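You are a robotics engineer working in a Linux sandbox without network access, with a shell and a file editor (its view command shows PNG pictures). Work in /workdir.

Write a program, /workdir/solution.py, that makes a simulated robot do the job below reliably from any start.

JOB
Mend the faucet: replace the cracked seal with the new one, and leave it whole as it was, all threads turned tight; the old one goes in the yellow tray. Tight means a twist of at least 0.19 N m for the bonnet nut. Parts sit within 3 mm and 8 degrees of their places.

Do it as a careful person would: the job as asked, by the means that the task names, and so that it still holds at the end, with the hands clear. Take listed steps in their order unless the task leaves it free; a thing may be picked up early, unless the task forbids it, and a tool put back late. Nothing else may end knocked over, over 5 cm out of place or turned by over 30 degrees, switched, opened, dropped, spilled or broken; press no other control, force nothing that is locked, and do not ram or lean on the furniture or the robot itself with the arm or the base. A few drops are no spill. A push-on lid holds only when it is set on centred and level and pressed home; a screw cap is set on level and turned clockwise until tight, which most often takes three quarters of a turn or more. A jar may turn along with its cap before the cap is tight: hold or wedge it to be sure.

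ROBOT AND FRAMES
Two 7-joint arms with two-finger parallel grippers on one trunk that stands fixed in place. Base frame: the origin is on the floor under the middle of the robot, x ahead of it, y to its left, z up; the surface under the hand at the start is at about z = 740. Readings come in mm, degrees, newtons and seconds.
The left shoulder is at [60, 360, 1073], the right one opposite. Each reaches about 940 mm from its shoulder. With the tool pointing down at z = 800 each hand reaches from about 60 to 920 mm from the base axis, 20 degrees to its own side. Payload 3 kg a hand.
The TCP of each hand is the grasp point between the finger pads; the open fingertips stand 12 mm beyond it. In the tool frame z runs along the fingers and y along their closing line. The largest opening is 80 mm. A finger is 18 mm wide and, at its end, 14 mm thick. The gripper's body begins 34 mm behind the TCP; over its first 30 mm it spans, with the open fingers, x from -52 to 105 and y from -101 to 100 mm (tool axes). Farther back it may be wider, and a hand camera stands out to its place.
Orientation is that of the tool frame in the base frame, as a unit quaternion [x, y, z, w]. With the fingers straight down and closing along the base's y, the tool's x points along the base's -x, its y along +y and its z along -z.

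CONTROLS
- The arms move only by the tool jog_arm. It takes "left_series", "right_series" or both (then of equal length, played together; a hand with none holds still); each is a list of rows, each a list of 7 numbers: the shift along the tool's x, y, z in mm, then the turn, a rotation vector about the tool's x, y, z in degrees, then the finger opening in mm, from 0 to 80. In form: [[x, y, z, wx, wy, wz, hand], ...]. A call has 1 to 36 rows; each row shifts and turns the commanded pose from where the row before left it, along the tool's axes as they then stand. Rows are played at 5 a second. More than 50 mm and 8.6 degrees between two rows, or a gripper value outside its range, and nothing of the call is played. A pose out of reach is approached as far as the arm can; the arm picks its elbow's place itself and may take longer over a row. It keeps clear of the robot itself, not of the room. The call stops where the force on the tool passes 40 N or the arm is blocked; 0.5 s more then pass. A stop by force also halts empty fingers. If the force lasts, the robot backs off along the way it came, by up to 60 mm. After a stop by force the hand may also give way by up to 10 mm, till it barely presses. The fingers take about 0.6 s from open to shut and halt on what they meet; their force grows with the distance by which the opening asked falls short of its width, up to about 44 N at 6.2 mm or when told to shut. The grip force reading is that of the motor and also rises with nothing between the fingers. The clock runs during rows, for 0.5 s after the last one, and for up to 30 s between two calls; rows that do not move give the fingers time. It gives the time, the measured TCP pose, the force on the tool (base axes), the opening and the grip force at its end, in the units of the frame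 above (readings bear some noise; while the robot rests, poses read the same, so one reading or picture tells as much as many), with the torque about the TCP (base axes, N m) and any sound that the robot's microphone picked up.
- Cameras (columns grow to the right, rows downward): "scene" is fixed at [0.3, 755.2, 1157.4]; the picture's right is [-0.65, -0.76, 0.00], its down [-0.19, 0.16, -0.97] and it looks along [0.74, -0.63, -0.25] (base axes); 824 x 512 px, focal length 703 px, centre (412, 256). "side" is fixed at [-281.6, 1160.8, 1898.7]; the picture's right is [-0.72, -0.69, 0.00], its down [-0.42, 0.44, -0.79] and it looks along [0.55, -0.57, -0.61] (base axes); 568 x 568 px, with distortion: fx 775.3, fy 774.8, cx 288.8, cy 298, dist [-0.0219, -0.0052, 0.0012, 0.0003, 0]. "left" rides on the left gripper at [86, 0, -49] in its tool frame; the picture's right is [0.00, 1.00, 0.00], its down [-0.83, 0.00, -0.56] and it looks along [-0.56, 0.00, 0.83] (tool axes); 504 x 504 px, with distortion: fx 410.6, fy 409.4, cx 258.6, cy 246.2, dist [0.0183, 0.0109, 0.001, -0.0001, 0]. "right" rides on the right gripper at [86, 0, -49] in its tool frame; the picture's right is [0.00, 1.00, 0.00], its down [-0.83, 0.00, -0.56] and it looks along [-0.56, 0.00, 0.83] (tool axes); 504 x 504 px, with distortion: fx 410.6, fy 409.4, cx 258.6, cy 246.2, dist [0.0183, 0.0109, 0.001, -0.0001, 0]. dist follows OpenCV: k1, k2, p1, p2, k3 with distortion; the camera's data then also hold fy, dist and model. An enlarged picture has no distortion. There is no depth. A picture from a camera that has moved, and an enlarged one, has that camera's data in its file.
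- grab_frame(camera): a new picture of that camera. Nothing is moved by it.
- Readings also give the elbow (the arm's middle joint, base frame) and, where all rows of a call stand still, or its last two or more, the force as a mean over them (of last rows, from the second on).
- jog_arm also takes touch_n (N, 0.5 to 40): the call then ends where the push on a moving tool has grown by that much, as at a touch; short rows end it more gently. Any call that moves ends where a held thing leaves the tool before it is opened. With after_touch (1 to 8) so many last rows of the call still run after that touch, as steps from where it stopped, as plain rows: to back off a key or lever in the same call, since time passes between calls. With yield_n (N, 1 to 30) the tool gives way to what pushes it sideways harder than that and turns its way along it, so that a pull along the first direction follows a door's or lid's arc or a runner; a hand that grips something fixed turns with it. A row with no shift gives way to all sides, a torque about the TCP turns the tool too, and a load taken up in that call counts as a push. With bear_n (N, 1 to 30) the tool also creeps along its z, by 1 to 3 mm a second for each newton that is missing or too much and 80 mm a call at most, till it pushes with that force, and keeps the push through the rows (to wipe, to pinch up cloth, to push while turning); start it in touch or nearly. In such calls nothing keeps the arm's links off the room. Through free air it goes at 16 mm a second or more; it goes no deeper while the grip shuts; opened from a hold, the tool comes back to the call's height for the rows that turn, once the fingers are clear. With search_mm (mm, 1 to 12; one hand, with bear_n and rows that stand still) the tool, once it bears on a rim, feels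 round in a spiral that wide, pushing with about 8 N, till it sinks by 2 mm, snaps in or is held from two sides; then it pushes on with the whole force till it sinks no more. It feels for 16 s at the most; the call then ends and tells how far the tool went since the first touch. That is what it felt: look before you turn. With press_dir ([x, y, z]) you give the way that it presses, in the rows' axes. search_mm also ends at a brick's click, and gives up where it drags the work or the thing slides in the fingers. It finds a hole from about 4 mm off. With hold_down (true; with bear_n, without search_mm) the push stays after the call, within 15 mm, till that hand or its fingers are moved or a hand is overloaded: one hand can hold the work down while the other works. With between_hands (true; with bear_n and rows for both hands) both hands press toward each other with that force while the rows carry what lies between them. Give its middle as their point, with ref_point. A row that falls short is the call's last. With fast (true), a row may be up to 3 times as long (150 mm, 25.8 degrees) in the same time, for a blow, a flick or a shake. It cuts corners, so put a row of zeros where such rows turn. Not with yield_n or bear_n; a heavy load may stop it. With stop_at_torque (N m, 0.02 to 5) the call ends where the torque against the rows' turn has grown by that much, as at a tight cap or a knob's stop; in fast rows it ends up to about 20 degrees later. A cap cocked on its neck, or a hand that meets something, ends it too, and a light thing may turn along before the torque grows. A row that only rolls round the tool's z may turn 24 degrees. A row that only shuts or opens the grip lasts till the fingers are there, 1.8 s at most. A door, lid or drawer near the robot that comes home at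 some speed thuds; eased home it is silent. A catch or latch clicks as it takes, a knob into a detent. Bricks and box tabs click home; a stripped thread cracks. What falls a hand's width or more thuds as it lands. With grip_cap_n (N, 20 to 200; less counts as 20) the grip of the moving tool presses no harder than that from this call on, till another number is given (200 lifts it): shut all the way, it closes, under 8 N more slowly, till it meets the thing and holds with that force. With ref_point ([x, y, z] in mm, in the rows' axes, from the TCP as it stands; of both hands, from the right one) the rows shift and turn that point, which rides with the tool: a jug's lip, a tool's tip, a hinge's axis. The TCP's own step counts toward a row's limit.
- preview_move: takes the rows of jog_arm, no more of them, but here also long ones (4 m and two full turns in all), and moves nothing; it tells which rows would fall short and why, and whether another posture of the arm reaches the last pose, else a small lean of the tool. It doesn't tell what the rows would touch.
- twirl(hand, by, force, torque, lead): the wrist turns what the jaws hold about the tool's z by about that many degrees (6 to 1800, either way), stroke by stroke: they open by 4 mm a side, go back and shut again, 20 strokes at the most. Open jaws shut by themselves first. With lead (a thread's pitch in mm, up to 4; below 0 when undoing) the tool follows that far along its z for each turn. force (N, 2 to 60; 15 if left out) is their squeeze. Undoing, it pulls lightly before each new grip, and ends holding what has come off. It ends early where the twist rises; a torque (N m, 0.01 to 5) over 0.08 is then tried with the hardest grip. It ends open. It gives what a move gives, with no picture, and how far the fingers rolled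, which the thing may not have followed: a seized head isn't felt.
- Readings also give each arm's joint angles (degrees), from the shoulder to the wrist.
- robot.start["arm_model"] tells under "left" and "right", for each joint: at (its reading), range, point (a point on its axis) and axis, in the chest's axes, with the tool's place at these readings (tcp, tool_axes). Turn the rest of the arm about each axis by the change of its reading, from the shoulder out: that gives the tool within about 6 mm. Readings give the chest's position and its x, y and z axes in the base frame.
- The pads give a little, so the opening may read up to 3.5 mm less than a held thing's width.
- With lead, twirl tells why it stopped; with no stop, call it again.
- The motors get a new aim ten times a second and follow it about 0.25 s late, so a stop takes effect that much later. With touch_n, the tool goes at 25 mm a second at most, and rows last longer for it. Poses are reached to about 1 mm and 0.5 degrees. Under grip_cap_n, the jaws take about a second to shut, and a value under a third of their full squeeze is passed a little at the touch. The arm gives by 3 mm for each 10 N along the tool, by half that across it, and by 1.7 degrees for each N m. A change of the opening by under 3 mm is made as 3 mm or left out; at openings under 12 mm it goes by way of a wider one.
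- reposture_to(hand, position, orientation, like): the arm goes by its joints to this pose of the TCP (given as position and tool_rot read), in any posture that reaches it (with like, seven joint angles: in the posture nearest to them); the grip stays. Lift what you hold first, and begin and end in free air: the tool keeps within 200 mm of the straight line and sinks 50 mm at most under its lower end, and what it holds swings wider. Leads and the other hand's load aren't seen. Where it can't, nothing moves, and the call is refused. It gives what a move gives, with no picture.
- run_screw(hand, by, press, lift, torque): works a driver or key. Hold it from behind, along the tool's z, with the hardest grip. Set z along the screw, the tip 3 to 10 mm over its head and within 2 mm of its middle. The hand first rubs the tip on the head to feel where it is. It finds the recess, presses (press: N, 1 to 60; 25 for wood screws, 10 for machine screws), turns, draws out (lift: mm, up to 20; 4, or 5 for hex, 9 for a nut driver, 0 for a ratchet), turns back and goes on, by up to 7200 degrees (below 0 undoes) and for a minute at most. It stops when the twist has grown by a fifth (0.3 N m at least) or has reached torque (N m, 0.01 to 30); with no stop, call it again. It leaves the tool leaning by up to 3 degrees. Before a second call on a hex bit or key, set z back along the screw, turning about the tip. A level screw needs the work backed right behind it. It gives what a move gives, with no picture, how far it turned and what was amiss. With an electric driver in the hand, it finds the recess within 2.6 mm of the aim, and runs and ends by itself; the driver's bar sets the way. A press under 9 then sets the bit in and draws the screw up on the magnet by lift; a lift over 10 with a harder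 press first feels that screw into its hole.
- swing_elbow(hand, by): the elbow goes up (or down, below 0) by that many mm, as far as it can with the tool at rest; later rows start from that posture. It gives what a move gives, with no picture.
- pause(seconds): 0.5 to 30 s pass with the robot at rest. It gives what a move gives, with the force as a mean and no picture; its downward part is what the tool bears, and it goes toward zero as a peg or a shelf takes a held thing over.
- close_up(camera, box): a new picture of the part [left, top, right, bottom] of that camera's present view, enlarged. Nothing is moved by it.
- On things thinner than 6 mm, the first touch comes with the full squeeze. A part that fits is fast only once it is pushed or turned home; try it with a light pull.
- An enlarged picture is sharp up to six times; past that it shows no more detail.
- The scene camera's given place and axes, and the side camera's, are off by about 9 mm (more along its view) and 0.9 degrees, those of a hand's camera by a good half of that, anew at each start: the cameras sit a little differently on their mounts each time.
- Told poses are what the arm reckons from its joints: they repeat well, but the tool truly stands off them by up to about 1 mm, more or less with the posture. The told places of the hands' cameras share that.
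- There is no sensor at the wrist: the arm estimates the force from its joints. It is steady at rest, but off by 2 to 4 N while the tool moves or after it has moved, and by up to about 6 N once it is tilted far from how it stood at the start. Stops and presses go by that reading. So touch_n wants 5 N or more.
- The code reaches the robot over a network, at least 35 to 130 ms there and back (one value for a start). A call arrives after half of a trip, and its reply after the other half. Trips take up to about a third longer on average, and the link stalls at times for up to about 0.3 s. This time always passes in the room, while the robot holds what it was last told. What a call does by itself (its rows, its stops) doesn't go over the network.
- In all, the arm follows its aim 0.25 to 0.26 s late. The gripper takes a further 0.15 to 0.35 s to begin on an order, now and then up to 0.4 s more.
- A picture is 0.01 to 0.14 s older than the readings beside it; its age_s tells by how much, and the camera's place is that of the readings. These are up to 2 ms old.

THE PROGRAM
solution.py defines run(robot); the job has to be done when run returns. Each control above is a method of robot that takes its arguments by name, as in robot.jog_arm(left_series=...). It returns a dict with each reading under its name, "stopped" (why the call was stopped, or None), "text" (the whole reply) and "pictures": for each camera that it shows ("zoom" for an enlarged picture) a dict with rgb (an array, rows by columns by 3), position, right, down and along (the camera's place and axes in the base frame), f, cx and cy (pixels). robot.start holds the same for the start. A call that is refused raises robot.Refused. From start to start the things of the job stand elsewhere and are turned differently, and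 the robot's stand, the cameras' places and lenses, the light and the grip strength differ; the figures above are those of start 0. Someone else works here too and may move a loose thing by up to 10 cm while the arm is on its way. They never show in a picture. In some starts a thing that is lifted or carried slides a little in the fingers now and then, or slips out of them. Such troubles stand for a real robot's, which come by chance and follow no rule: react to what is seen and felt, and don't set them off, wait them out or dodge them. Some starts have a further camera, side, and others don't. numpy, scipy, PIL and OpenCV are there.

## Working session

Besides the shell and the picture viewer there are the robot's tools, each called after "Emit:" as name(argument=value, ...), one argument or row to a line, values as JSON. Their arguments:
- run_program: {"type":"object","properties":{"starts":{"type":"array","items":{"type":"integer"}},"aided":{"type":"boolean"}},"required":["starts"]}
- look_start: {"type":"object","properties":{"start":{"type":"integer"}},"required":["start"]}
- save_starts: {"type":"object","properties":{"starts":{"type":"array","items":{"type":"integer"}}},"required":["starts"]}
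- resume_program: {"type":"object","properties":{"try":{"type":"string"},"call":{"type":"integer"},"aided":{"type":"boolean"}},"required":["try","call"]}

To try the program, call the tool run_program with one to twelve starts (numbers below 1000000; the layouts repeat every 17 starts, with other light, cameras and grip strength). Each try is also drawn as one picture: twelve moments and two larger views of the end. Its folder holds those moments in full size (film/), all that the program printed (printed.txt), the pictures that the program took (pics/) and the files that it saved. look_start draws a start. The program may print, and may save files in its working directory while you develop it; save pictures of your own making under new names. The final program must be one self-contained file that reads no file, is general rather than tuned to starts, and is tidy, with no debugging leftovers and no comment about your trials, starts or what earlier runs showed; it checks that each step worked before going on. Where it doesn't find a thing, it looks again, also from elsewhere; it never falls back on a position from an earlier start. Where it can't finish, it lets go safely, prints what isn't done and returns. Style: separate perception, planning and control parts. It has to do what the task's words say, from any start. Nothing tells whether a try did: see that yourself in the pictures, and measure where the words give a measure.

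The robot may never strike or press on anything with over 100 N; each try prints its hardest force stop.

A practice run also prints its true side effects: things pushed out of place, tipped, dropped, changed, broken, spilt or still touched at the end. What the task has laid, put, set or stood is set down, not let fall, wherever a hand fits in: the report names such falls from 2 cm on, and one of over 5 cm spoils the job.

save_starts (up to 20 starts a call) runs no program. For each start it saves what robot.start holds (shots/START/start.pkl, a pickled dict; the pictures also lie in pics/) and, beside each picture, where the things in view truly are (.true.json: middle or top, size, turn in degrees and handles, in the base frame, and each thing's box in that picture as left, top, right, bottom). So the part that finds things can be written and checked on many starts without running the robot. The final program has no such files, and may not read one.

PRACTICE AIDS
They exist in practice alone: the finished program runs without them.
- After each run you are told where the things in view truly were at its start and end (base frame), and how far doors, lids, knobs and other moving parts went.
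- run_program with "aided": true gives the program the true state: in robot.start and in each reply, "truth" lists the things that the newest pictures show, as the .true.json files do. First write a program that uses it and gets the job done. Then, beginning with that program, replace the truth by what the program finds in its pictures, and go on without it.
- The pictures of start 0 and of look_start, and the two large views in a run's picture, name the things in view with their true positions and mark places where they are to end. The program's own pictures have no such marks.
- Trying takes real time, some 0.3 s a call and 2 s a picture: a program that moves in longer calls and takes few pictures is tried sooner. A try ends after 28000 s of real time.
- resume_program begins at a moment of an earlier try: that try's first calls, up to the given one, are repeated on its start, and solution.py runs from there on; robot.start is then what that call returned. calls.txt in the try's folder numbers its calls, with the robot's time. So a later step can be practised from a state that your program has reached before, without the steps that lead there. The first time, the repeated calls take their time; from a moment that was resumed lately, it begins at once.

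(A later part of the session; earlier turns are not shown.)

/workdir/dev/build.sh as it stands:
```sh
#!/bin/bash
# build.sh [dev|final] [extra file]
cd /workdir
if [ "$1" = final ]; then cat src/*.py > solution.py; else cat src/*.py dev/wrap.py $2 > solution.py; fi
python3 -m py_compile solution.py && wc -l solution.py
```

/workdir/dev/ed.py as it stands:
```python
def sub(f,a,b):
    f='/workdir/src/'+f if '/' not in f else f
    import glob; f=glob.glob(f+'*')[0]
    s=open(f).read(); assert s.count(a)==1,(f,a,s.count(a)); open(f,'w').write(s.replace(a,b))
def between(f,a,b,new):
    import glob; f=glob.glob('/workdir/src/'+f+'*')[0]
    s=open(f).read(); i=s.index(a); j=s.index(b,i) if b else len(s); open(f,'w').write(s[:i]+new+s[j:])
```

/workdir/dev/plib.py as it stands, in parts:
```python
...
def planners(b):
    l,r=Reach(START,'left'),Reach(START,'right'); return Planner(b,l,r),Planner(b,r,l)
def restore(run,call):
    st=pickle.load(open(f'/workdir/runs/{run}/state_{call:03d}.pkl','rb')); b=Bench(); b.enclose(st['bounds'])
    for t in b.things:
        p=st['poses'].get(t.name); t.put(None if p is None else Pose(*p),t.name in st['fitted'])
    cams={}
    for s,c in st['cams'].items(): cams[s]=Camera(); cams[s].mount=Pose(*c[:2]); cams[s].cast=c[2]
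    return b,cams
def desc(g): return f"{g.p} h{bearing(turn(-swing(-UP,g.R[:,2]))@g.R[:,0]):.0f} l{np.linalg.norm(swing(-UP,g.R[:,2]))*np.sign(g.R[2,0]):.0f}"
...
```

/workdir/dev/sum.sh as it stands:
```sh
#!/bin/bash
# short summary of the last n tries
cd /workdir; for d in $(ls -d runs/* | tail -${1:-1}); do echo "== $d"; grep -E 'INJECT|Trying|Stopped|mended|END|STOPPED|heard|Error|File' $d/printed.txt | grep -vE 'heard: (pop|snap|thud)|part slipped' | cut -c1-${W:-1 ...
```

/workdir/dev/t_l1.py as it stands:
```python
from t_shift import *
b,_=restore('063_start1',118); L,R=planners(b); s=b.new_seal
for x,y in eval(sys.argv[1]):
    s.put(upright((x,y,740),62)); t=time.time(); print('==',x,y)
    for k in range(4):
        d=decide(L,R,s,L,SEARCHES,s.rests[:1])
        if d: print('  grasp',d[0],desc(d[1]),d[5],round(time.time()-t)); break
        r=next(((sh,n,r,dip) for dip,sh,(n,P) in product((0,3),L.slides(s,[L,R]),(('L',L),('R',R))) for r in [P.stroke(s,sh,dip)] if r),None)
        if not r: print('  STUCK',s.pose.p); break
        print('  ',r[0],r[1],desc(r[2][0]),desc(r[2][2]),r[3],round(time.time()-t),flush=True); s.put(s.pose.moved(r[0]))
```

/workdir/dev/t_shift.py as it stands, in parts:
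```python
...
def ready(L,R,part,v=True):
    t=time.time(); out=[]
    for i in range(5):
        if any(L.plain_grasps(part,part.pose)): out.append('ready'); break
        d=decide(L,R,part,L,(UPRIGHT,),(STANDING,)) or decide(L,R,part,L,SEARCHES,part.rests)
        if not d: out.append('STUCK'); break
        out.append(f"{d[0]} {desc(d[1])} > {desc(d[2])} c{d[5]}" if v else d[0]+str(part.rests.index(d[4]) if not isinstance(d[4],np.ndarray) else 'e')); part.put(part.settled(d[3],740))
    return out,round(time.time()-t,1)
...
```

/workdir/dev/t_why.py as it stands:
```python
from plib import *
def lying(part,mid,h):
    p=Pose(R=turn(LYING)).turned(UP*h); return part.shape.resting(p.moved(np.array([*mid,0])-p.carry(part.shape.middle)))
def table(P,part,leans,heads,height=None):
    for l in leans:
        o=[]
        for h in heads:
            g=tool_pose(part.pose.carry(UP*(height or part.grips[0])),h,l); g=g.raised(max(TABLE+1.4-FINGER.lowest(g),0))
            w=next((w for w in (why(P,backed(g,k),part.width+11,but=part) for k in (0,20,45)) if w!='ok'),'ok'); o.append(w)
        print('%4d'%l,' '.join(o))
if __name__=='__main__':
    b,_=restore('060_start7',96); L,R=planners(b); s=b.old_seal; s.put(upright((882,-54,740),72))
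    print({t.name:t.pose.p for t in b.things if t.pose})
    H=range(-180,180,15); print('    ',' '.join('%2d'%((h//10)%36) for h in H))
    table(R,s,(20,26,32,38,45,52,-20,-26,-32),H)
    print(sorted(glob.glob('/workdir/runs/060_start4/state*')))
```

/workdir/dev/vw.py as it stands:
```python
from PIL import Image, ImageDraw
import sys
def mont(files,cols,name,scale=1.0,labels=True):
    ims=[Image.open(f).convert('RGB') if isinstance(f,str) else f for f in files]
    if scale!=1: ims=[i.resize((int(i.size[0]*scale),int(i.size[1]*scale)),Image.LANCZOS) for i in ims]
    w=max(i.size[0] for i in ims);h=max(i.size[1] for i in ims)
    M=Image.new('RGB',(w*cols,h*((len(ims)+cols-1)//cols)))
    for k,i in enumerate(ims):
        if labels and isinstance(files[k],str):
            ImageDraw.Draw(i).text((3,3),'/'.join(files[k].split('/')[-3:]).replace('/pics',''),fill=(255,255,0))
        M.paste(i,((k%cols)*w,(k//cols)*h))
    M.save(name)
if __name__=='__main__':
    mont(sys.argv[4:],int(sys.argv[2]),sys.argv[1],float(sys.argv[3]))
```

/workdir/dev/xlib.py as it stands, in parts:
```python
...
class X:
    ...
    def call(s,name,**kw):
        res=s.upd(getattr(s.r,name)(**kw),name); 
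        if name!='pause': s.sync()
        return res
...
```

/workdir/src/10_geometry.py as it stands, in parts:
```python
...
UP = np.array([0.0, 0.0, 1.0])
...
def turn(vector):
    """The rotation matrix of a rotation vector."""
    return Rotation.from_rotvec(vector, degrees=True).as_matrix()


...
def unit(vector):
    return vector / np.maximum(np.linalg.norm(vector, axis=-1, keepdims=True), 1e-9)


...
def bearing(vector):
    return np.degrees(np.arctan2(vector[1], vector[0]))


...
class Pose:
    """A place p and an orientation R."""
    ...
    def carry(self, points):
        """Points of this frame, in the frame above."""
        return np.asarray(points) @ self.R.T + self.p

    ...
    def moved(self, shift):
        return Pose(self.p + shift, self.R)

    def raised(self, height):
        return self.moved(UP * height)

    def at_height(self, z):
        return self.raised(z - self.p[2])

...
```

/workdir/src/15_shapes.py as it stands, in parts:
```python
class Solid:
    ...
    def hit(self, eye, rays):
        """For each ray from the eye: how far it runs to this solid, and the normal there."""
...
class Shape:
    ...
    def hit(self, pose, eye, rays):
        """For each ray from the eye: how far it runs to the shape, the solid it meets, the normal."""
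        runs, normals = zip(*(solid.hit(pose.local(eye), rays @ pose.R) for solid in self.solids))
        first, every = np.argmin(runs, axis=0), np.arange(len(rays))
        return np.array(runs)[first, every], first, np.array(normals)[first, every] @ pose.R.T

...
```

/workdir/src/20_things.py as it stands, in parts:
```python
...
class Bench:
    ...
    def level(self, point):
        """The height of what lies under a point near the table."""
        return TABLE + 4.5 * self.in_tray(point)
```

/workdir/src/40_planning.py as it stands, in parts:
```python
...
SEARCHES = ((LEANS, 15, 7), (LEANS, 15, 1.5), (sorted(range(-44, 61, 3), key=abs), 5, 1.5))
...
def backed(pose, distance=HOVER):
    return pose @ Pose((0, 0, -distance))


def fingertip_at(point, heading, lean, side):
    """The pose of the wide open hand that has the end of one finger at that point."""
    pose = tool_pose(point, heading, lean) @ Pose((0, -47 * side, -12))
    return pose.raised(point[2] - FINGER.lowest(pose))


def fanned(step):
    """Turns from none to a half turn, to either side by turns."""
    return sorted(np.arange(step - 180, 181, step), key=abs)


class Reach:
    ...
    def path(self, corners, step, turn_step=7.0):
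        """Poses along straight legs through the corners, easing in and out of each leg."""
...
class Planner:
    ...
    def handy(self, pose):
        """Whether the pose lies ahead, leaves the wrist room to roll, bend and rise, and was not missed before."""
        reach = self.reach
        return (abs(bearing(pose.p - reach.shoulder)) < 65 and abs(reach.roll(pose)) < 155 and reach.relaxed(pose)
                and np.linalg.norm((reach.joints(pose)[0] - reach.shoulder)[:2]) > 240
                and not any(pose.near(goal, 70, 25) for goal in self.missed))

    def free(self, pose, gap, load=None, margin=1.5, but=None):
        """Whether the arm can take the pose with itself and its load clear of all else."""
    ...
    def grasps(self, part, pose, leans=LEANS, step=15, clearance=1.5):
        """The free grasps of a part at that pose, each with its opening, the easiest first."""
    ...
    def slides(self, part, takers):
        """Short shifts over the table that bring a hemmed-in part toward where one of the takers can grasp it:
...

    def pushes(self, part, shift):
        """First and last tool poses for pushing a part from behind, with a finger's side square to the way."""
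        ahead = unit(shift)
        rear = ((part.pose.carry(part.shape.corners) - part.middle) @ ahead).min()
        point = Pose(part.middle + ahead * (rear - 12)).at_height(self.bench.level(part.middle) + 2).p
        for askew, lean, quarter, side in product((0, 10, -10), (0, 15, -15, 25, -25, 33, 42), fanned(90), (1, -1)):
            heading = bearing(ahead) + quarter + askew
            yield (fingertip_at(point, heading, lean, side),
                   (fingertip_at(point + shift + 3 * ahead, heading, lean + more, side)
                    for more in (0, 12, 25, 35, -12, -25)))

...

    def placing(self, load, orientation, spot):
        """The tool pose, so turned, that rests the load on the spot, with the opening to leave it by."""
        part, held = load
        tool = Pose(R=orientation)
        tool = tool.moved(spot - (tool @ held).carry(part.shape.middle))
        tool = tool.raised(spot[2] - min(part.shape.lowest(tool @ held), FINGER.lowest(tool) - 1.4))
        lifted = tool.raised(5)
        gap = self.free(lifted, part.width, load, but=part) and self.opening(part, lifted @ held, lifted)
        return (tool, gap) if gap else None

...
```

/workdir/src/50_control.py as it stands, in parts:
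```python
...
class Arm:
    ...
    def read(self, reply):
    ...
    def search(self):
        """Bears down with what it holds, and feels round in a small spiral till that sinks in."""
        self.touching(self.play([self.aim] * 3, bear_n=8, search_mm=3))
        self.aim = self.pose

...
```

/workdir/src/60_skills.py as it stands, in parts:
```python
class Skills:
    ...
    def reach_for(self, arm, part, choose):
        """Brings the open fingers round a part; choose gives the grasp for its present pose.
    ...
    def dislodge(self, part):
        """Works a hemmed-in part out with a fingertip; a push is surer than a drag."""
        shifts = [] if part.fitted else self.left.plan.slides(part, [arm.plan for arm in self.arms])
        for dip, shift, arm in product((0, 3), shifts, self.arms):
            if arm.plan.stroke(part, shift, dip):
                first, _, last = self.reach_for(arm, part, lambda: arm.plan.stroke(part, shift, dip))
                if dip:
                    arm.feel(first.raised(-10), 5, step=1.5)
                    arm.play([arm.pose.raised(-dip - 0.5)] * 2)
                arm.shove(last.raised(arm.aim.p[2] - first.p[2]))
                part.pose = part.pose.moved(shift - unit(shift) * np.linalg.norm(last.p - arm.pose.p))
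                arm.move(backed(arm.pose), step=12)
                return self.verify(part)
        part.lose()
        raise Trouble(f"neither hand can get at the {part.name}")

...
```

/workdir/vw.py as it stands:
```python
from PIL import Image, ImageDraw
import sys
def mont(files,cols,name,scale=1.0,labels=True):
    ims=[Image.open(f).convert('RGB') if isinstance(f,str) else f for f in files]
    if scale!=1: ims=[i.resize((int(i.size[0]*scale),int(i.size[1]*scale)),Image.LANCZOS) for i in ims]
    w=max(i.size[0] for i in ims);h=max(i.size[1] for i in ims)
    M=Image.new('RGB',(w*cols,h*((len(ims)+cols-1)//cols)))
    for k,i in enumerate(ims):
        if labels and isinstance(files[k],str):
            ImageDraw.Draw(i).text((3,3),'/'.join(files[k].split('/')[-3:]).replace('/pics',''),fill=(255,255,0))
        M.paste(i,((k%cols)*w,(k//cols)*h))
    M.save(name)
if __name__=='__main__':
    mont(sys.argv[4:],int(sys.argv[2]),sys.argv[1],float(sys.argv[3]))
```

```bash
cd /workdir; awk '/STEP take_off handle/,/STEP take_off sleeve/' runs/066_start18/printed.txt | cut -c1-150 | head -40;  awk '/STEP put_on new seal/,/END/' runs/066_start18/printed.txt | cut -c1-150 | head -70
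```

```text
STEP take_off handle c28 t54 cpu34
  32 stk handle s0.78 (670.1 19.4 919.8) h90 t3.9 E(0.0 -0.4 -0.8) off(0.2 0.2 -0.6)
  34 feel l (-0.5 -0.2 34.4)>(-0.1 0.0 -1.0) h90 l0 w60.9
  36 feel l (0.1 0.4 -16.9)>(0.0 -0.1 0.1) h90 l0 w39.4
  37 held handle s0.80 (670.3 19.1 937.6) h90 t4.2 E(0.3 0.5 -0.1) mv(0.1 -0.2 0.7)
   STOPPED 39 stopped in row 1 (left hand): the held thing left the tool; the comman
Trying again: the part slipped out of the fingers
  47 stk handle s0.28 (671.2 18.5 917.4) h89 t4.4 E(-109.4 5.3 175.8) tilt165 off(-0.5 -0.9 -3.1) 4s
  51 id handle s0.00 none
  55 id handle s0.28 (762.1 88.7 767.7) h-61 t176.8 E(0.3 6.4 -6.2) tilt165
  59 id handle s0.43 (763.6 85.6 768.5) h-66 t165.8 E(-0.2 -0.3 2.0) 7s
STEP take_off sleeve c59 t126 cpu51
STEP put_on new seal c129 t380 cpu63
  131 trk new seal s0.63 (757.3 19.7 741.0) h62 t0.0 E(0.3 -0.3 0.6)
  133 trk new seal s0.66 (757.3 19.7 741.1) h62 t0.1 E(0.3 -0.3 0.7)
  135 feel l (0.3 -0.1 35.6)>(0.0 0.1 0.2) h10 l0 w79.6
  148 trk new seal s0.19 (800.6 18.9 741.1) h77 t0.1 E(1.6 -6.1 1.7)
Trying again: neither hand can get at the new seal
  150 id new seal s0.00 none
  154 id new seal s0.00 none
  158 id new seal s0.01 (809.3 28.1 756.7) h-38 t89.2 E(13.1 6.7 12.7) tilt0 3s
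  160 id new seal s0.00 none 5s
  162 id new seal s0.07 (805.2 27.2 756.2) h131 t82.0 E(9.5 5.3 12.9) tilt0 3s
  164 id new seal s0.00 none
  166 id new seal s0.05 (802.6 23.8 756.3) h-49 t82.7 E(7.1 1.7 12.8) tilt0 5s
  168 id new seal s0.00 none
  170 id new seal s0.00 none
  172 id new seal s0.00 none
  174 id new seal s0.00 none
  176 id new seal s0.00 none
  178 id new seal s0.02 (806.5 30.6 740.0) h27 t0.0 E(7.5 5.6 0.6) 4s
  180 id new seal s0.00 none
  184 id new seal s0.01 (802.7 18.3 757.0) h-105 t90.5 E(8.2 -6.0 13.0) tilt0 3s
  186 id new seal s0.03 (800.5 26.5 740.0) h-162 t0.0 E(1.5 1.5 0.6)
  190 id new seal s0.00 none
  192 id new seal s0.00 none
  194 id new seal s0.00 none
  198 id new seal s0.00 none
  202 id new seal s0.12 (806.8 42.8 756.8) h123 t90.4 E(4.0 15.3 12.8) tilt0 4s
  206 id new seal s0.31 (807.9 31.2 755.9) h132 t80.8 E(4.8 4.2 12.7) tilt0 9s
  208 trk new seal s0.17 (807.3 31.5 757.1) h113 t93.4 E(4.1 4.6 12.8) tilt0
  210 trk new seal s0.12 (806.3 33.9 756.7) h111 t93.2 E(3.1 7.0 12.5) tilt0
  212 trk new seal s0.15 (806.4 33.6 756.7) h112 t86.8 E(3.2 6.7 12.9) tilt0
  214 feel l (-16.6 3.4 31.9)>(0.3 0.2 -0.1) h-10 l28 w79.6
  215 feel l (0.3 0.2 9.9)>(0.6 0.5 0.1) h-10 l28 w79.6
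  227 trk new seal s0.04 (806.9 27.6 756.5) h115 t85.4 E(3.8 0.5 12.9) tilt0
Trying again: the new seal is not where it should be
  229 id new seal s0.08 (802.7 24.9 756.6) h126 t84.9 E(7.3 2.7 13.0) tilt0 4s
  233 id new seal s0.00 none
  237 id new seal s0.03 (800.5 25.8 740.0) h14 t0.0 E(1.5 0.8 0.6) 5s
  239 id new seal s0.00 none
  241 id new seal s0.06 (811.6 31.6 757.3) h124 t94.7 E(8.8 4.0 12.9) tilt0 4s
  243 id new seal s0.00 none
  245 id new seal s0.02 (802.1 24.5 756.4) h124 t85.2 E(6.5 2.6 12.8) tilt0 5s
  247 id new seal s0.00 none
  249 id new seal s0.00 none
  251 id new seal s0.00 none
  253 id new seal s0.00 none
  255 id new seal s0.00 none
  257 id new seal s0.02 (806.2 30.5 740.0) h28 t0.0 E(7.2 5.5 0.6) 3s
  259 id new seal s0.00 none
  263 id new seal s0.04 (803.2 35.9 740.0) h120 t0.0 E(4.2 10.9 0.6)
  265 id new seal s0.00 none
  269 id new seal s0.00 none
  271 id new seal s0.00 none
  273 id new seal s0.00 none
  277 id new seal s0.00 none
  281 id new seal s0.12 (807.0 42.2 757.0) h119 t92.4 E(4.0 14.9 12.8) tilt0 3s
  285 id new seal s0.31 (799.3 27.3 756.8) h-67 t100.0 E(4.4 4.3 12.0) tilt0 9s
  287 trk new seal s0.20 (799.6 26.7 755.9) h102 t86.5 E(4.8 3.6 12.2) tilt0
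  289 trk new seal s0.35 (802.0 21.8 755.9) h-65 t86.6 E(7.2 -1.4 12.2) tilt0
  291 trk new seal s0.37 (801.5 21.3 756.1) h113 t93.6 E(6.7 -1.9 11.8) tilt0
  293 trk new seal s0.00 (800.2 23.9 755.6) h117 t92.0 E(5.3 0.9 11.4) tilt0
Trying again: the new seal is not where it should be
  295 id new seal s0.00 none
  299 id new seal s0.00 none
  303 id new seal s0.07 (812.7 33.5 757.3) h132 t95.7 E(10.3 5.5 12.8) tilt0 3s
  305 id new seal s0.00 none 4s
  307 id new seal s0.06 (803.8 28.9 756.0) h103 t81.2 E(8.1 7.0 12.7) tilt0
  309 id new seal s0.00 none
  311 id new seal s0.03 (808.3 25.8 740.0) h107 t0.0 E(9.3 0.8 0.6) 4s
  313 id new seal s0.00 none
```

```bash
cd /workdir; cat > dev/pic.py <<'EOF'
# pic.py run call... : montage of the pictures taken at those grab_frame calls
import sys,glob,json,subprocess
run=sys.argv[1]; d=f'/workdir/runs/{run}'
calls=[int(l.split()[0]) for l in open(d+'/calls.txt') if 'grab_frame' in l]
pics=sorted(p for p in glob.glob(d+'/pics/*.png') if not p.split('/')[-1].startswith('000'))
calls=calls[-len(pics):]
fs=[pics[min(range(len(calls)),key=lambda i:abs(calls[i]-int(c)))] for c in sys.argv[2:]]
subprocess.run(['python3','/workdir/vw.py','/workdir/v/a.png',str(min(len(fs),4)),'0.8',*fs])
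EOF
python3 dev/pic.py 066_start18 57 59 131 148 204 206 283 285
```

```text
(no output)
```

View /workdir/v/a.png

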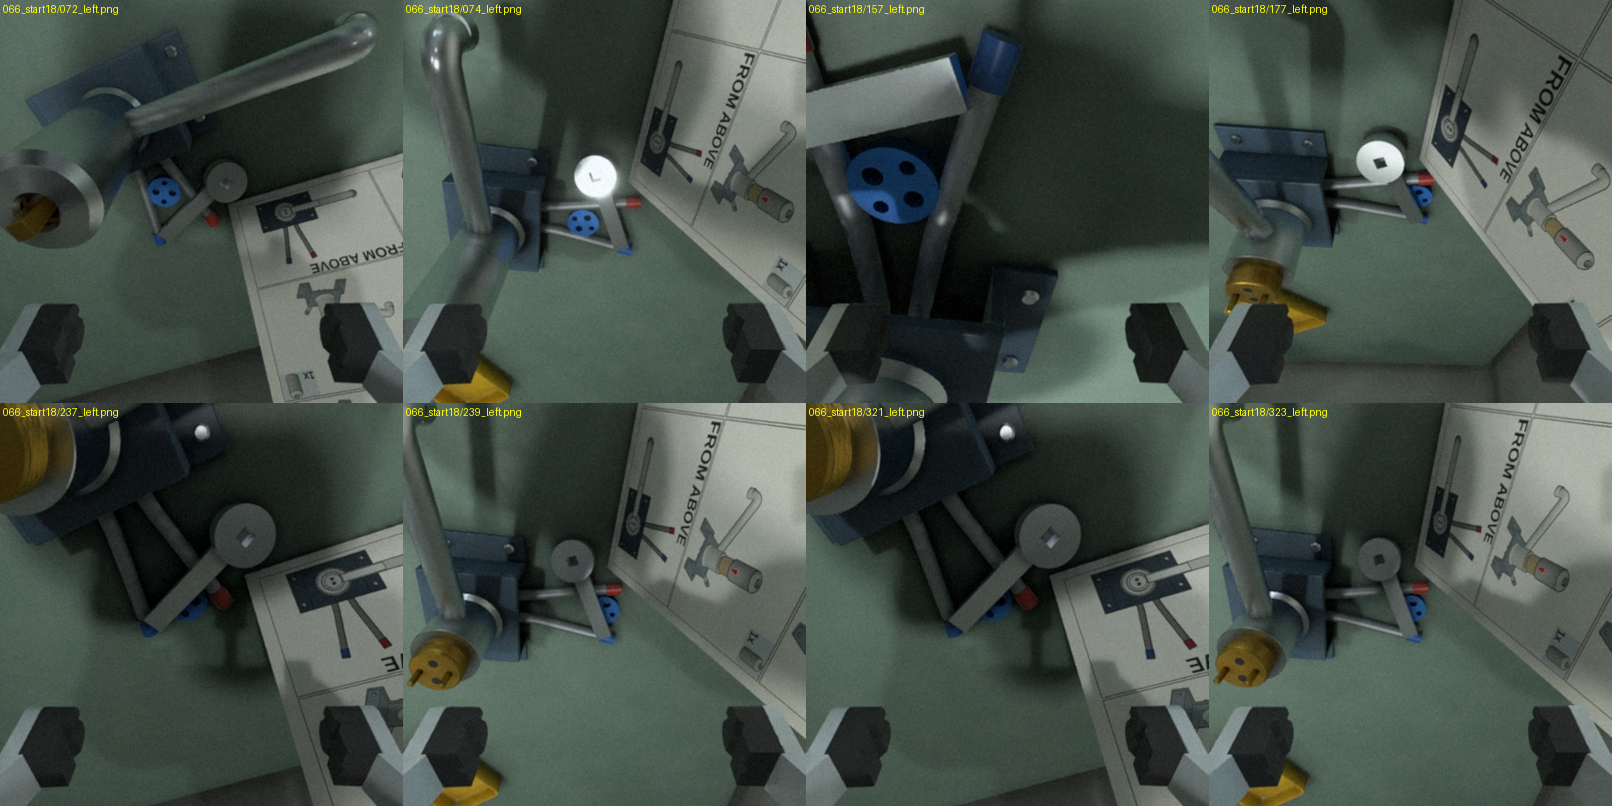

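```bash
cd /workdir/dev; cat t_ready.py; ls ../runs/066_start18/state*; cat > t_c.py <<'EOF'
from t_shift import *
b,_=restore('066_start18',129); L,R=planners(b); h=b.handle; print(h.pose.p,h.pose.tilt)
print(ready(L,R,h))
for n,P in (('L',L),('R',R)):
    print(n,[desc(g) for g,_ in islice(P.grasps(h,h.pose,*SEARCHES[2]),5)])
EOF
python3 t_c.py
```

```text
from t_shift import *
rng=np.random.default_rng(int(sys.argv[1]))
runs=[('061_start14',225),('061_start11',165),('061_start3',None),('061_start8',None)]
for k in range(int(sys.argv[2])):
    run,c=runs[k%4]
    if c is None: c=int(sorted(glob.glob(f'/workdir/runs/{run}/state*'))[-6][-7:-4])
    b,_=restore(run,c); L,R=planners(b); F=b.faucet.pose.p
    part=[b.cartridge,b.nut,b.sleeve,b.handle,b.cartridge,b.nut,b.sleeve][k%7]
    rest=part.rests[1+rng.integers(len(part.rests)-1)]
    for _ in range(100):
        mid=F[:2]+rng.uniform((-330,-330),(60,330)); p=Pose(R=turn(rest)).turned(UP*rng.uniform(0,360)); p=part.shape.resting(p.moved(np.array([*mid,0])-p.carry(part.shape.middle)))
        if not any(part.shape.meets(p,*o,0) for o in b.known(but=part)): break
    part.put(p); print(run[4:],part.name,np.round(rest),np.round(mid-F[:2]),ready(L,R,part,False),flush=True)
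../runs/066_start18/state_028.pkl
../runs/066_start18/state_059.pkl
../runs/066_start18/state_075.pkl
../runs/066_start18/state_094.pkl
../runs/066_start18/state_109.pkl
../runs/066_start18/state_129.pkl
[763.6  85.6 768.5] 165.80052062687182
(['STUCK'], 2.8)
L []
R []
```

```bash
cd /workdir; cat > dev/drops.py <<'EOF'
import glob,re,sys,numpy as np
lo=int(sys.argv[1]); n=0; runs=0
for d in sorted(glob.glob('/workdir/runs/0*')+glob.glob('/workdir/runs/1*')):
    if int(d.split('/')[-1][:3])<lo: continue
    try: L=open(d+'/printed.txt').read().split('\n')
    except: continue
    F=next((np.array(list(map(float,re.search(r'F\((.*?)\)',l).group(1).split()))) for l in L if ' cal n' in l),None)
    if F is None: continue
    runs+=1; step=''; ok=any('mended' in l for l in L); held=None
    for i,l in enumerate(L):
        if l.startswith('STEP'): step=' '.join(l.split()[1:-3])
        m=re.match(r'\s+\d+ held (.*?) s[\d.]+ \((.*?)\)',l)
        if m: held=m.group(1),np.array(list(map(float,m.group(2).split())))-F
        if 'STOPPED' in l and 'left the tool' in l and held:
            res='?'
            for x in L[i+1:i+60]:
                m=re.match(r'\s+\d+ (id|stk) '+held[0]+r' s([\d.]+) \((.*?)\) h\S+ t(\S+)',x)
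                if m and float(m.group(2))>(0.25 if m.group(1)=='id' else .45): res=(m.group(1),np.round(np.array(list(map(float,m.group(3).split())))-F).astype(int),m.group(4)); break
            print(d.split('/')[-1],step,'| from',np.round(held[1]).astype(int),re.search(r'row \d+',l).group(0),'->',*res,'OK' if ok else 'FAILED'); n+=1
print(n,'drops in',runs)
EOF
python3 dev/drops.py 45
```

```text
047_start0 take_off sleeve | from [  0   0 114] row 6 -> stk [ 0  0 99] 0.1 FAILED
048_start0 put_on cartridge | from [-250  164   17] row 6 -> id [-189  131    0] 0.1 OK
048_start0 put_on handle | from [-160    9   15] row 5 -> id [-201    5    0] 0.0 OK
048_start7 discard cracked seal | from [  0  -1 132] row 13 -> id [ -97 -176    0] 0.0 FAILED
049_start5 discard cracked seal | from [  0   0 132] row 11 -> id [-121  148    0] 0.0 OK
049_start5 discard cracked seal | from [ 132 -197   26] row 19 -> id [-232 -256    0] 0.0 OK
049_start5 put_on new seal | from [ 141 -196   30] row 2 -> ? OK
049_start5 put_on new seal | from [  0  -2 139] row 2 -> id [-247  325    0] 0.0 OK
049_start6 put_on sleeve | from [-300  130   17] row 4 -> id [-322  126   27] 88.4 FAILED
049_start7 put_on cartridge | from [  0  -1 144] row 10 -> ? OK
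054_start5 put_on nut | from [-132 -163   16] row 12 -> id [ -64 -109   23] 90.4 OK
054_start5 put_on handle | from [-190  100   15] row 6 -> id [-230   89    0] 0.0 OK
054_start8 discard cracked seal | from [  1   0 132] row 9 -> id [-51 -14   0] 0.0 FAILED
060_start12 take_off sleeve | from [  0   0 114] row 13 -> id [-68 396  25] 88.1 OK
060_start12 put_on sleeve | from [-70 394  44] row 10 -> id [-106  320   28] 89.8 OK
060_start4 put_on new seal | from [  0   0 132] row 2 -> ? OK
061_start4 put_on new seal | from [  25 -170   35] row 2 -> ? OK
061_start8 discard cracked seal | from [  0   0 132] row 21 -> id [-307  227    0] 0.0 OK
061_start8 put_on sleeve | from [-210  105   17] row 4 -> id [-210  105    0] 0.0 OK
066_start18 take_off handle | from [  0   0 198] row 1 -> id [92 69 28] 176.8 FAILED
066_start35 put_on handle | from [-160    4   16] row 8 -> id [-110  -19    0] 0.2 OK
21 drops in 52
```

```bash
cd /workdir/dev; python3 - <<'EOF'
from ed import *
between('40','    def pushes(self','    def placing(self','''    def pushes(self, part, shift, heading):
        """First and last tool poses for pushing a part from behind, with the side of a finger so headed."""
        ahead = unit(shift)
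        rear = ((part.pose.carry(part.shape.corners) - part.middle) @ ahead).min()
        point = Pose(part.middle + ahead * (rear - 12)).at_height(self.bench.level(part.middle) + 2).p
        for lean, turned, side in product((0, 15, -15, 25, -25, 33, 42), heading + fanned(90), (1, -1)):
            yield fingertip_at(point, turned, lean, side), (
                fingertip_at(point + shift + 3 * ahead, turned, lean + more, side) for more in (0, 12, 25, 35, -12, -25))

    def drags(self, part, shift, heading):
        """First and last tool poses for dragging a part with a fingertip that presses on its top."""
        ahead, above = unit(shift), part.pose.carry(UP * part.shape.high[2] / 2) + UP * 100
        top = above - UP * (part.shape.hit(part.pose, above, -UP[None])[0][0] - 3)
        for lean, offset, turned, side in product((0, 15, -15, 28), (0, 11, 19), heading + fanned(30), (1, -1)):
            low_edge = turn(UP * turned)[:, 0] * -8 * np.sign(lean)
            first = fingertip_at(top + ahead * offset * (0.6 if lean else 1) - low_edge, turned, lean, side)
            yield first, [first.moved(shift + 8 * ahead)]

    def stroke(self, part, shift, askew, dip):
        """A free push or, with a dip, a free drag: the tool's first pose, the opening, and its last pose."""
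        for first, lasts in (self.drags if dip else self.pushes)(part, shift, bearing(shift) + askew):
            for last in lasts if self.handy(first) and self.free(first, 80, margin=0.5) else ():
                way = [backed(last), backed(first), *self.reach.path([last.raised(-dip), first.raised(-dip)], 12)]
                if self.handy(last) and all(self.free(pose, 80, margin=0.5, but=part) for pose in way):
                    return first, 80, last
        return None

''')
sub('60','''a push is surer than a drag."""''','''a push is surer than a drag, and a square one runs truest."""''')
sub('60','''        for dip, shift, arm in product((0, 3), shifts, self.arms):
            if arm.plan.stroke(part, shift, dip):
                first, _, last = self.reach_for(arm, part, lambda: arm.plan.stroke(part, shift, dip))''','''        for dip, shift, askew, arm in product((0, 3), shifts, (0, 10, -10), self.arms):
            if arm.plan.stroke(part, shift, askew, dip):
                first, _, last = self.reach_for(arm, part, lambda: arm.plan.stroke(part, shift, askew, dip))''')
sub('/workdir/dev/t_l1.py','''for dip,sh,(n,P) in product((0,3),L.slides(s,[L,R]),(('L',L),('R',R))) for r in [P.stroke(s,sh,dip)]''','''for dip,sh,ask,(n,P) in product((0,3),L.slides(s,[L,R]),(0,10,-10),(('L',L),('R',R))) for r in [P.stroke(s,sh,ask,dip)]''')
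EOF
cat ../src/*.py | awk 'length>120'; timeout 500 python3 t_l1.py "[(757,19.7),(757.3,19)]"
```

```text
                fingertip_at(point + shift + 3 * ahead, turned, lean + more, side) for more in (0, 12, 25, 35, -12, -25))
== 757 19.7
   [42.   0.2  0. ] R [728.1 -27.4 754. ] h-180 l0 [773.1 -27.2 754. ] h-180 l0 0 9
   [ 38.7 -10.3   0. ] R [758.9 -18.1 754. ] h-15 l0 [798.  -28.5 755.6] h-15 l12 0 35
  grasp R [837.7   9.6 756.2] h60 l45 1.5 35
== 757.3 19
   [42.  -0.2  0. ] R [728.  -27.9 754. ] h180 l0 [773.  -28.1 754. ] h180 l0 0 12
   [ 38.7 -10.3   0. ] R [759.2 -19.1 754. ] h-15 l0 [798.3 -29.6 755.6] h-15 l12 0 37
  grasp R [837.9   8.5 756.2] h60 l45 1.5 38
```

```bash
cd /workdir/dev; python3 - <<'EOF'
from ed import *
sub('40','''        for lean, turned, side in product((0, 15, -15, 25, -25, 33, 42), heading + fanned(90), (1, -1)):
            yield fingertip_at(point, turned, lean, side), (
                fingertip_at(point + shift + 3 * ahead, turned, lean + more, side) for more in (0, 12, 25, 35, -12, -25))
''','''        end = point + shift + 3 * ahead
        for lean, turned, side in product((0, 15, -15, 25, -25, 33, 42), heading + fanned(90), (1, -1)):
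            yield (fingertip_at(point, turned, lean, side),
                   (fingertip_at(end, turned, lean + more, side) for more in (0, 12, 25, 35, -12, -25)))
''')
EOF
cat ../src/*.py | awk 'length>120'; cd ..; dev/build.sh dev
```

```text
1858 solution.py
```

Emit:
run_program(
  starts=[103,104,105,106,107,108,109,110,111,112,113,114],
  aided=true,
)

```text
start 103: the program ran to its end; ended at 989 s after 334 calls; force stops 0; side effects: none; picture: runs/067_start103/film.png
truly, at the start (base frame, mm): new seal middle [757.0, 20.0, 745.0], turned 62.0 degrees; faucet handle middle [670.0, 57.0, 936.0], turned -90.0 degrees; trim sleeve middle [670.0, 20.0, 879.0], turned -90.0 degrees; scrap top [599.0, -276.0, 744.0], turned 130.0 degrees; faucet leaflet middle [906.0, 277.0, 873.0], turned -95.0 degrees
truly, at the end (base frame, mm): new seal middle [670.0, 20.0, 860.0], turned 90.0 degrees; faucet handle middle [670.0, 57.0, 936.0], turned -91.0 degrees; trim sleeve middle [670.0, 20.0, 879.0], turned -95.0 degrees; cracked seal middle [583.0, -256.0, 748.0], turned -38.0 degrees; scrap top [598.0, -275.0, 744.0], turned 130.0 degrees

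start 104: the program ran to its end; ended at 700 s after 245 calls; force stops 0; side effects: none; picture: runs/067_start104/film.png
truly, at the start (base frame, mm): new seal middle [646.0, -20.0, 744.0], turned 36.0 degrees; faucet handle middle [720.0, 157.0, 936.0], turned -90.0 degrees; trim sleeve middle [720.0, 120.0, 879.0], turned -90.0 degrees; scrap top [757.0, -102.0, 744.0], turned -171.0 degrees; faucet leaflet middle [910.0, 422.0, 873.0], turned -102.0 degrees
truly, at the end (base frame, mm): new seal middle [720.0, 120.0, 860.0], turned 89.0 degrees; faucet handle middle [721.0, 157.0, 936.0], turned -93.0 degrees; trim sleeve middle [720.0, 120.0, 879.0], turned -83.0 degrees; cracked seal middle [730.0, -107.0, 748.0], turned -175.0 degrees; scrap top [755.0, -102.0, 744.0], turned -171.0 degrees

start 105: the program ran to its end; ended at 708 s after 267 calls; force stops 0; side effects: none; picture: runs/067_start105/film.png
truly, at the start (base frame, mm): new seal middle [623.0, -60.0, 744.0], turned -166.0 degrees; faucet handle middle [670.0, 107.0, 936.0], turned -90.0 degrees; trim sleeve middle [670.0, 70.0, 879.0], turned -90.0 degrees; scrap top [808.0, -88.0, 744.0], turned -152.0 degrees
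truly, at the end (base frame, mm): new seal middle [671.0, 70.0, 860.0], turned -90.0 degrees; faucet handle middle [669.0, 107.0, 936.0], turned -88.0 degrees; trim sleeve middle [670.0, 70.0, 879.0], turned -90.0 degrees; cracked seal middle [791.0, -98.0, 748.0], turned -166.0 degrees; scrap top [808.0, -88.0, 744.0], turned -152.0 degrees

start 106: the program ran to its end; ended at 609 s after 243 calls; force stops 0; side effects: mx bonnet is still touched; picture: runs/067_start106/film.png
truly, at the start (base frame, mm): new seal middle [553.0, 72.0, 744.0], turned 117.0 degrees; faucet handle middle [670.0, 57.0, 936.0], turned -90.0 degrees; trim sleeve middle [670.0, 20.0, 879.0], turned -90.0 degrees; scrap top [704.0, -174.0, 744.0], turned -71.0 degrees; faucet leaflet middle [756.0, 363.0, 873.0], turned -92.0 degrees; yellow tray middle [704.0, -174.0, 752.0], turned -71.0 degrees
truly, at the end (base frame, mm): new seal middle [670.0, 20.0, 860.0], turned 90.0 degrees; faucet cartridge middle [670.0, 20.0, 899.0], turned -89.0 degrees; pressure ring middle [670.0, 20.0, 900.0], turned -89.0 degrees; faucet handle middle [450.0, 159.0, 757.0], turned -91.0 degrees; bonnet nut middle [506.0, 330.0, 1241.0], turned 43.0 degrees; trim sleeve middle [509.0, -52.0, 780.0], turned -90.0 degrees; cracked seal middle [695.0, -148.0, 748.0], turned 132.0 degrees; scrap top [704.0, -174.0, 744.0], turned -71.0 degrees

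start 107: the program ran to its end; ended at 742 s after 254 calls; force stops 0; side effects: none; picture: runs/067_start107/film.png
truly, at the start (base frame, mm): new seal middle [526.0, 83.0, 744.0], turned -178.0 degrees; faucet handle middle [670.0, 107.0, 936.0], turned -90.0 degrees; trim sleeve middle [670.0, 70.0, 879.0], turned -90.0 degrees; scrap top [811.0, -125.0, 744.0], turned 96.0 degrees
truly, at the end (base frame, mm): new seal middle [670.0, 70.0, 860.0], turned 90.0 degrees; faucet handle middle [670.0, 107.0, 936.0], turned -90.0 degrees; trim sleeve middle [670.0, 70.0, 879.0], turned -90.0 degrees; cracked seal middle [810.0, -125.0, 748.0], turned -162.0 degrees; scrap top [811.0, -125.0, 744.0], turned 96.0 degrees

start 108: the program ran to its end; ended at 778 s after 279 calls; force stops 0; side effects: none; picture: runs/067_start108/film.png
truly, at the start (base frame, mm): new seal middle [566.0, -104.0, 744.0], turned 167.0 degrees; faucet handle middle [720.0, 157.0, 936.0], turned -90.0 degrees; trim sleeve middle [720.0, 120.0, 879.0], turned -90.0 degrees; scrap top [845.0, -73.0, 744.0], turned -63.0 degrees
truly, at the end (base frame, mm): new seal middle [721.0, 120.0, 860.0], turned 91.0 degrees; faucet handle middle [720.0, 157.0, 936.0], turned -90.0 degrees; trim sleeve middle [720.0, 120.0, 879.0], turned -90.0 degrees; cracked seal middle [831.0, -81.0, 748.0], turned 8.0 degrees; scrap top [843.0, -74.0, 744.0], turned -63.0 degrees

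start 109: the program ran to its end; ended at 1272 s after 454 calls; force stops 0; side effects: none; picture: runs/067_start109/film.png
truly, at the start (base frame, mm): new seal middle [711.0, -218.0, 744.0], turned 99.0 degrees; faucet handle middle [670.0, 7.0, 936.0], turned -90.0 degrees; trim sleeve middle [670.0, -30.0, 879.0], turned -90.0 degrees; scrap top [911.0, -172.0, 744.0], turned -102.0 degrees
truly, at the end (base frame, mm): new seal middle [670.0, -30.0, 860.0], turned 91.0 degrees; faucet handle middle [669.0, 6.0, 936.0], turned -89.0 degrees; trim sleeve middle [670.0, -30.0, 879.0], turned -85.0 degrees; cracked seal middle [901.0, -170.0, 748.0], turned 13.0 degrees; scrap top [910.0, -172.0, 744.0], turned -102.0 degrees

start 110: the program ran to its end; ended at 759 s after 248 calls; force stops 0; side effects: none; picture: runs/067_start110/film.png
truly, at the start (base frame, mm): new seal middle [690.0, -61.0, 744.0], turned -75.0 degrees; faucet handle middle [720.0, 107.0, 936.0], turned -90.0 degrees; trim sleeve middle [720.0, 70.0, 879.0], turned -90.0 degrees; scrap top [810.0, -141.0, 744.0], turned -76.0 degrees; yellow tray middle [810.0, -141.0, 752.0], turned -76.0 degrees
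truly, at the end (base frame, mm): new seal middle [720.0, 70.0, 860.0], turned -91.0 degrees; faucet handle middle [719.0, 107.0, 936.0], turned -88.0 degrees; trim sleeve middle [720.0, 70.0, 879.0], turned -89.0 degrees; cracked seal middle [807.0, -141.0, 748.0], turned -164.0 degrees; scrap top [810.0, -141.0, 744.0], turned -76.0 degrees

start 111: the program ran to its end; ended at 1175 s after 551 calls; force stops 0; side effects: none; picture: runs/067_start111/film.png
truly, at the start (base frame, mm): new seal middle [645.0, -254.0, 744.0], turned 26.0 degrees; faucet handle middle [670.0, 57.0, 936.0], turned -90.0 degrees; trim sleeve middle [670.0, 20.0, 879.0], turned -90.0 degrees; scrap top [866.0, -87.0, 744.0], turned 8.0 degrees; faucet leaflet middle [807.0, 397.0, 873.0], turned -99.0 degrees
truly, at the end (base frame, mm): new seal middle [670.0, 20.0, 860.0], turned 89.0 degrees; faucet handle middle [669.0, 57.0, 936.0], turned -88.0 degrees; trim sleeve middle [670.0, 20.0, 879.0], turned 147.0 degrees; cracked seal middle [839.0, -97.0, 748.0], turned 1.0 degrees; scrap top [864.0, -93.0, 744.0], turned 9.0 degrees

start 112: the program ran to its end; ended at 669 s after 227 calls; force stops 0; side effects: none; picture: runs/067_start112/film.png
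truly, at the start (base frame, mm): new seal middle [640.0, -92.0, 744.0], turned 176.0 degrees; faucet handle middle [670.0, 107.0, 936.0], turned -90.0 degrees; trim sleeve middle [670.0, 70.0, 879.0], turned -90.0 degrees; scrap top [789.0, -105.0, 744.0], turned -100.0 degrees
truly, at the end (base frame, mm): new seal middle [670.0, 69.0, 860.0], turned 89.0 degrees; faucet handle middle [670.0, 106.0, 936.0], turned -89.0 degrees; trim sleeve middle [670.0, 70.0, 879.0], turned -91.0 degrees; cracked seal middle [780.0, -102.0, 748.0], turned 167.0 degrees; scrap top [789.0, -105.0, 744.0], turned -100.0 degrees

start 113: the program ran to its end; ended at 695 s after 225 calls; force stops 0; side effects: none; picture: runs/067_start113/film.png
truly, at the start (base frame, mm): new seal middle [501.0, -31.0, 744.0], turned 57.0 degrees; faucet handle middle [720.0, 157.0, 936.0], turned -90.0 degrees; trim sleeve middle [720.0, 120.0, 879.0], turned -90.0 degrees; scrap top [837.0, -91.0, 744.0], turned -16.0 degrees
truly, at the end (base frame, mm): new seal middle [720.0, 120.0, 860.0], turned 89.0 degrees; faucet handle middle [721.0, 157.0, 936.0], turned -90.0 degrees; trim sleeve middle [720.0, 120.0, 879.0], turned -91.0 degrees; cracked seal middle [820.0, -86.0, 748.0], turned 170.0 degrees; scrap top [837.0, -91.0, 744.0], turned -16.0 degrees

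start 114: the program ran to its end; ended at 704 s after 247 calls; force stops 0; side effects: none; picture: runs/067_start114/film.png
truly, at the start (base frame, mm): new seal middle [773.0, -177.0, 744.0], turned 89.0 degrees; faucet handle middle [720.0, 57.0, 936.0], turned -90.0 degrees; trim sleeve middle [720.0, 20.0, 879.0], turned -90.0 degrees; scrap top [642.0, -156.0, 744.0], turned 174.0 degrees; yellow tray middle [642.0, -156.0, 752.0], turned 174.0 degrees
truly, at the end (base frame, mm): new seal middle [720.0, 19.0, 860.0], turned 90.0 degrees; faucet handle middle [720.0, 56.0, 936.0], turned -90.0 degrees; trim sleeve middle [720.0, 20.0, 879.0], turned -89.0 degrees; cracked seal middle [641.0, -155.0, 748.0], turned -41.0 degrees; scrap top [643.0, -157.0, 744.0], turned 174.0 degrees
```

```bash
cd /workdir; H=12 W=120 dev/sum.sh 12 | grep -v mended
```

```text
== runs/067_start103
      1    STOPPED 105 stopped in row 9 (left hand): the held thing left the tool; the comman
      1 Trying again: the sleeve is not where it should be
      1 END calls 334 t988 cpu152 elbow-374.0
== runs/067_start104
      1    STOPPED 212 stopped in row 5 (left hand): the held thing left the tool; the comman
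      1 END calls 245 t700 cpu77 elbow-363.0
== runs/067_start105
      1    STOPPED 74 stopped in row 15 (left hand): the held thing left the tool; the comma
      1    STOPPED 212 stopped in row 5 (left hand): the held thing left the tool; the comman
      1 END calls 267 t708 cpu82 elbow-361.1
== runs/067_start106
      1    STOPPED 174 stopped in row 5 (left hand): the held thing left the tool; the comman
      1 Trying again: the arm fell short of its goal
      7 Trying again: it found no way there; nothing moved
      1 Stopped: it found no way there; nothing moved. Not done: put on the nut, put on the sleeve, put on the handle, see that 
      1 END calls 234 t609 cpu116 elbow-360.1
== runs/067_start107
      1    STOPPED 128 stopped in row 2 (right hand): the held thing left the tool; the comma
      1 END calls 254 t742 cpu64 elbow-379.8
== runs/067_start108
      1    STOPPED 151 stopped in row 8 (left hand): the held thing left the tool; the comman
      1    STOPPED 168 stopped in row 2 (left hand): the held thing left the tool; the comman
      1 Trying again: the arm fell short of its goal
      1 END calls 279 t778 cpu83 elbow-366.2
== runs/067_start109
      1    STOPPED 76 stopped in row 11 (left hand): the held thing left the tool; the comma
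      1    STOPPED 127 stopped in row 9 (right hand): the held thing left the tool; the comma
      1    STOPPED 198 stopped in row 4 (left hand): the held thing left the tool; the comman
      1 Trying again: the nut does not go in
      1 Trying again: there is no place for the nut
      1 Trying again: the handle is not where it should be
      1 END calls 454 t1272 cpu211 elbow-430.1
== runs/067_start110
      1 END calls 248 t758 cpu66 elbow-368.1
== runs/067_start111
      1    STOPPED 55 stopped in row 15 (left hand): the held thing left the tool; the comma
      1    STOPPED 170 stopped in row 2 (right hand): the held thing left the tool; the comma
      1 Trying again: the new seal does not go in
      1 Trying again: the new seal is not where it should be
      1    STOPPED 250 stopped in row 2 (right hand): the held thing left the tool; the comma
      1    STOPPED 270 stopped in row 2 (left hand): the held thing left the tool; the comman
      1 Trying again: the new seal does not go in
      1    STOPPED 348 stopped in row 3 (left hand): it sank and bears again, or is held from two sides; the commanded pose is n
      1    STOPPED 421 stopped in row 7 (left hand): the held thing left the tool; the comman
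      1    STOPPED 475 stopped in row 6 (left hand): the held thing left the tool; the comman
      1 END calls 551 t1175 cpu167 elbow-377.1
== runs/067_start112
      1 END calls 227 t669 cpu60 elbow-363.9
== runs/067_start113
      1 END calls 225 t695 cpu59 elbow-366.9
== runs/067_start114
      1 END calls 247 t704 cpu63 elbow-440.9
```

```bash
cd /workdir; awk '/STEP put_on nut/,/END/' runs/067_start106/printed.txt | cut -c1-190 | head -50
```

```text
STEP put_on nut c164 t437 cpu52
  166 trk nut s0.70 (539.1 308.8 739.3) h-113 t0.1 E(0.0 -0.2 -1.2)
  168 trk nut s0.70 (539.0 308.6 739.4) h-113 t0.1 E(0.0 -0.4 -1.1)
  170 feel l (0.6 -0.1 34.9)>(0.4 -0.2 -0.2) h97 l0 w69.6
  172 feel l (0.5 0.1 -16.2)>(0.1 -0.2 -0.3) h97 l0 w46.5
  173 held nut s0.76 (539.3 308.8 755.9) h-113 t0.2 E(0.3 -0.3 -0.6) mv(1.0 0.3 0.6)
   STOPPED 174 stopped in row 5 (left hand): the held thing left the tool; the comman
Trying again: the part slipped out of the fingers
  180 id nut s0.54 (569.3 289.5 762.6) h-55 t90.0 E(1.9 1.2 -1.4) 3s
  184 id nut s0.62 (568.4 289.4 764.1) h-70 t90.5 E(1.0 1.1 -0.2) 7s
  186 trk nut s0.74 (567.2 289.2 763.8) h-55 t90.0 E(-0.2 0.8 -0.2)
  188 trk nut s0.80 (567.2 289.4 764.0) h-55 t90.4 E(-0.2 1.1 -0.2)
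  190 trk nut s0.74 (567.2 289.1 763.6) h-55 t90.0 E(-0.2 0.8 -0.4)
  192 trk nut s0.79 (567.2 289.4 764.0) h-55 t90.4 E(-0.2 1.1 -0.2)
  194 feel l (0.4 0.5 34.8)>(0.1 -0.5 0.0) h35 l0 w69.6
  196 feel l (0.1 -0.3 -16.0)>(-0.1 -0.3 -0.2) h35 l0 w46.2
  197 held nut s0.87 (567.1 289.6 779.9) h-55 t90.3 E(-0.4 0.3 0.7) mv(0.0 -0.1 0.0)
  199 held nut s0.86 (513.3 290.9 788.3) h-55 t89.9 E(-0.1 0.6 0.3) mv(-0.2 0.3 -0.6)
  201 feel l (-0.4 0.2 15.3)>(0.0 0.5 5.4) h35 l0 w46.2 touch
  205 trk nut s0.75 (512.4 292.8 763.8) h-55 t90.1 E(-0.9 0.4 -0.2)
  207 trk nut s0.73 (512.4 292.9 763.5) h-55 t90.0 E(-1.0 0.5 -0.5)
  209 trk nut s0.74 (512.5 293.0 763.5) h-55 t90.0 E(-0.9 0.7 -0.5)
  211 feel l (0.2 -0.5 34.9)>(-0.2 0.0 -0.2) h35 l0 w70.3
  213 feel l (-0.0 0.1 -16.3)>(-0.4 0.0 -0.0) h35 l0 w46.5
  214 held nut s0.80 (511.9 293.6 780.2) h-55 t90.4 E(0.5 1.2 1.0) mv(-0.3 0.5 0.5)
Trying again: the arm fell short of its goal
Trying again: it found no way there; nothing moved
Trying again: it found no way there; nothing moved
Trying again: it found no way there; nothing moved
Trying again: it found no way there; nothing moved
Trying again: it found no way there; nothing moved
Trying again: it found no way there; nothing moved
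Trying again: it found no way there; nothing moved
Stopped: it found no way there; nothing moved. Not done: put on the nut, put on the sleeve, put on the handle, see that the cracked seal is still in the tray.
  226 held nut s0.75 (507.6 376.4 1726.0) h124 t117.3 E(-0.9 0.4 1.1) mv(-0.9 0.8 1.0)
  231 feel l (0.0 0.0 293.6)>(-0.8 -2.3 274.9) h66 l80 w46.5
END calls 234 t609 cpu116 elbow-360.1
```

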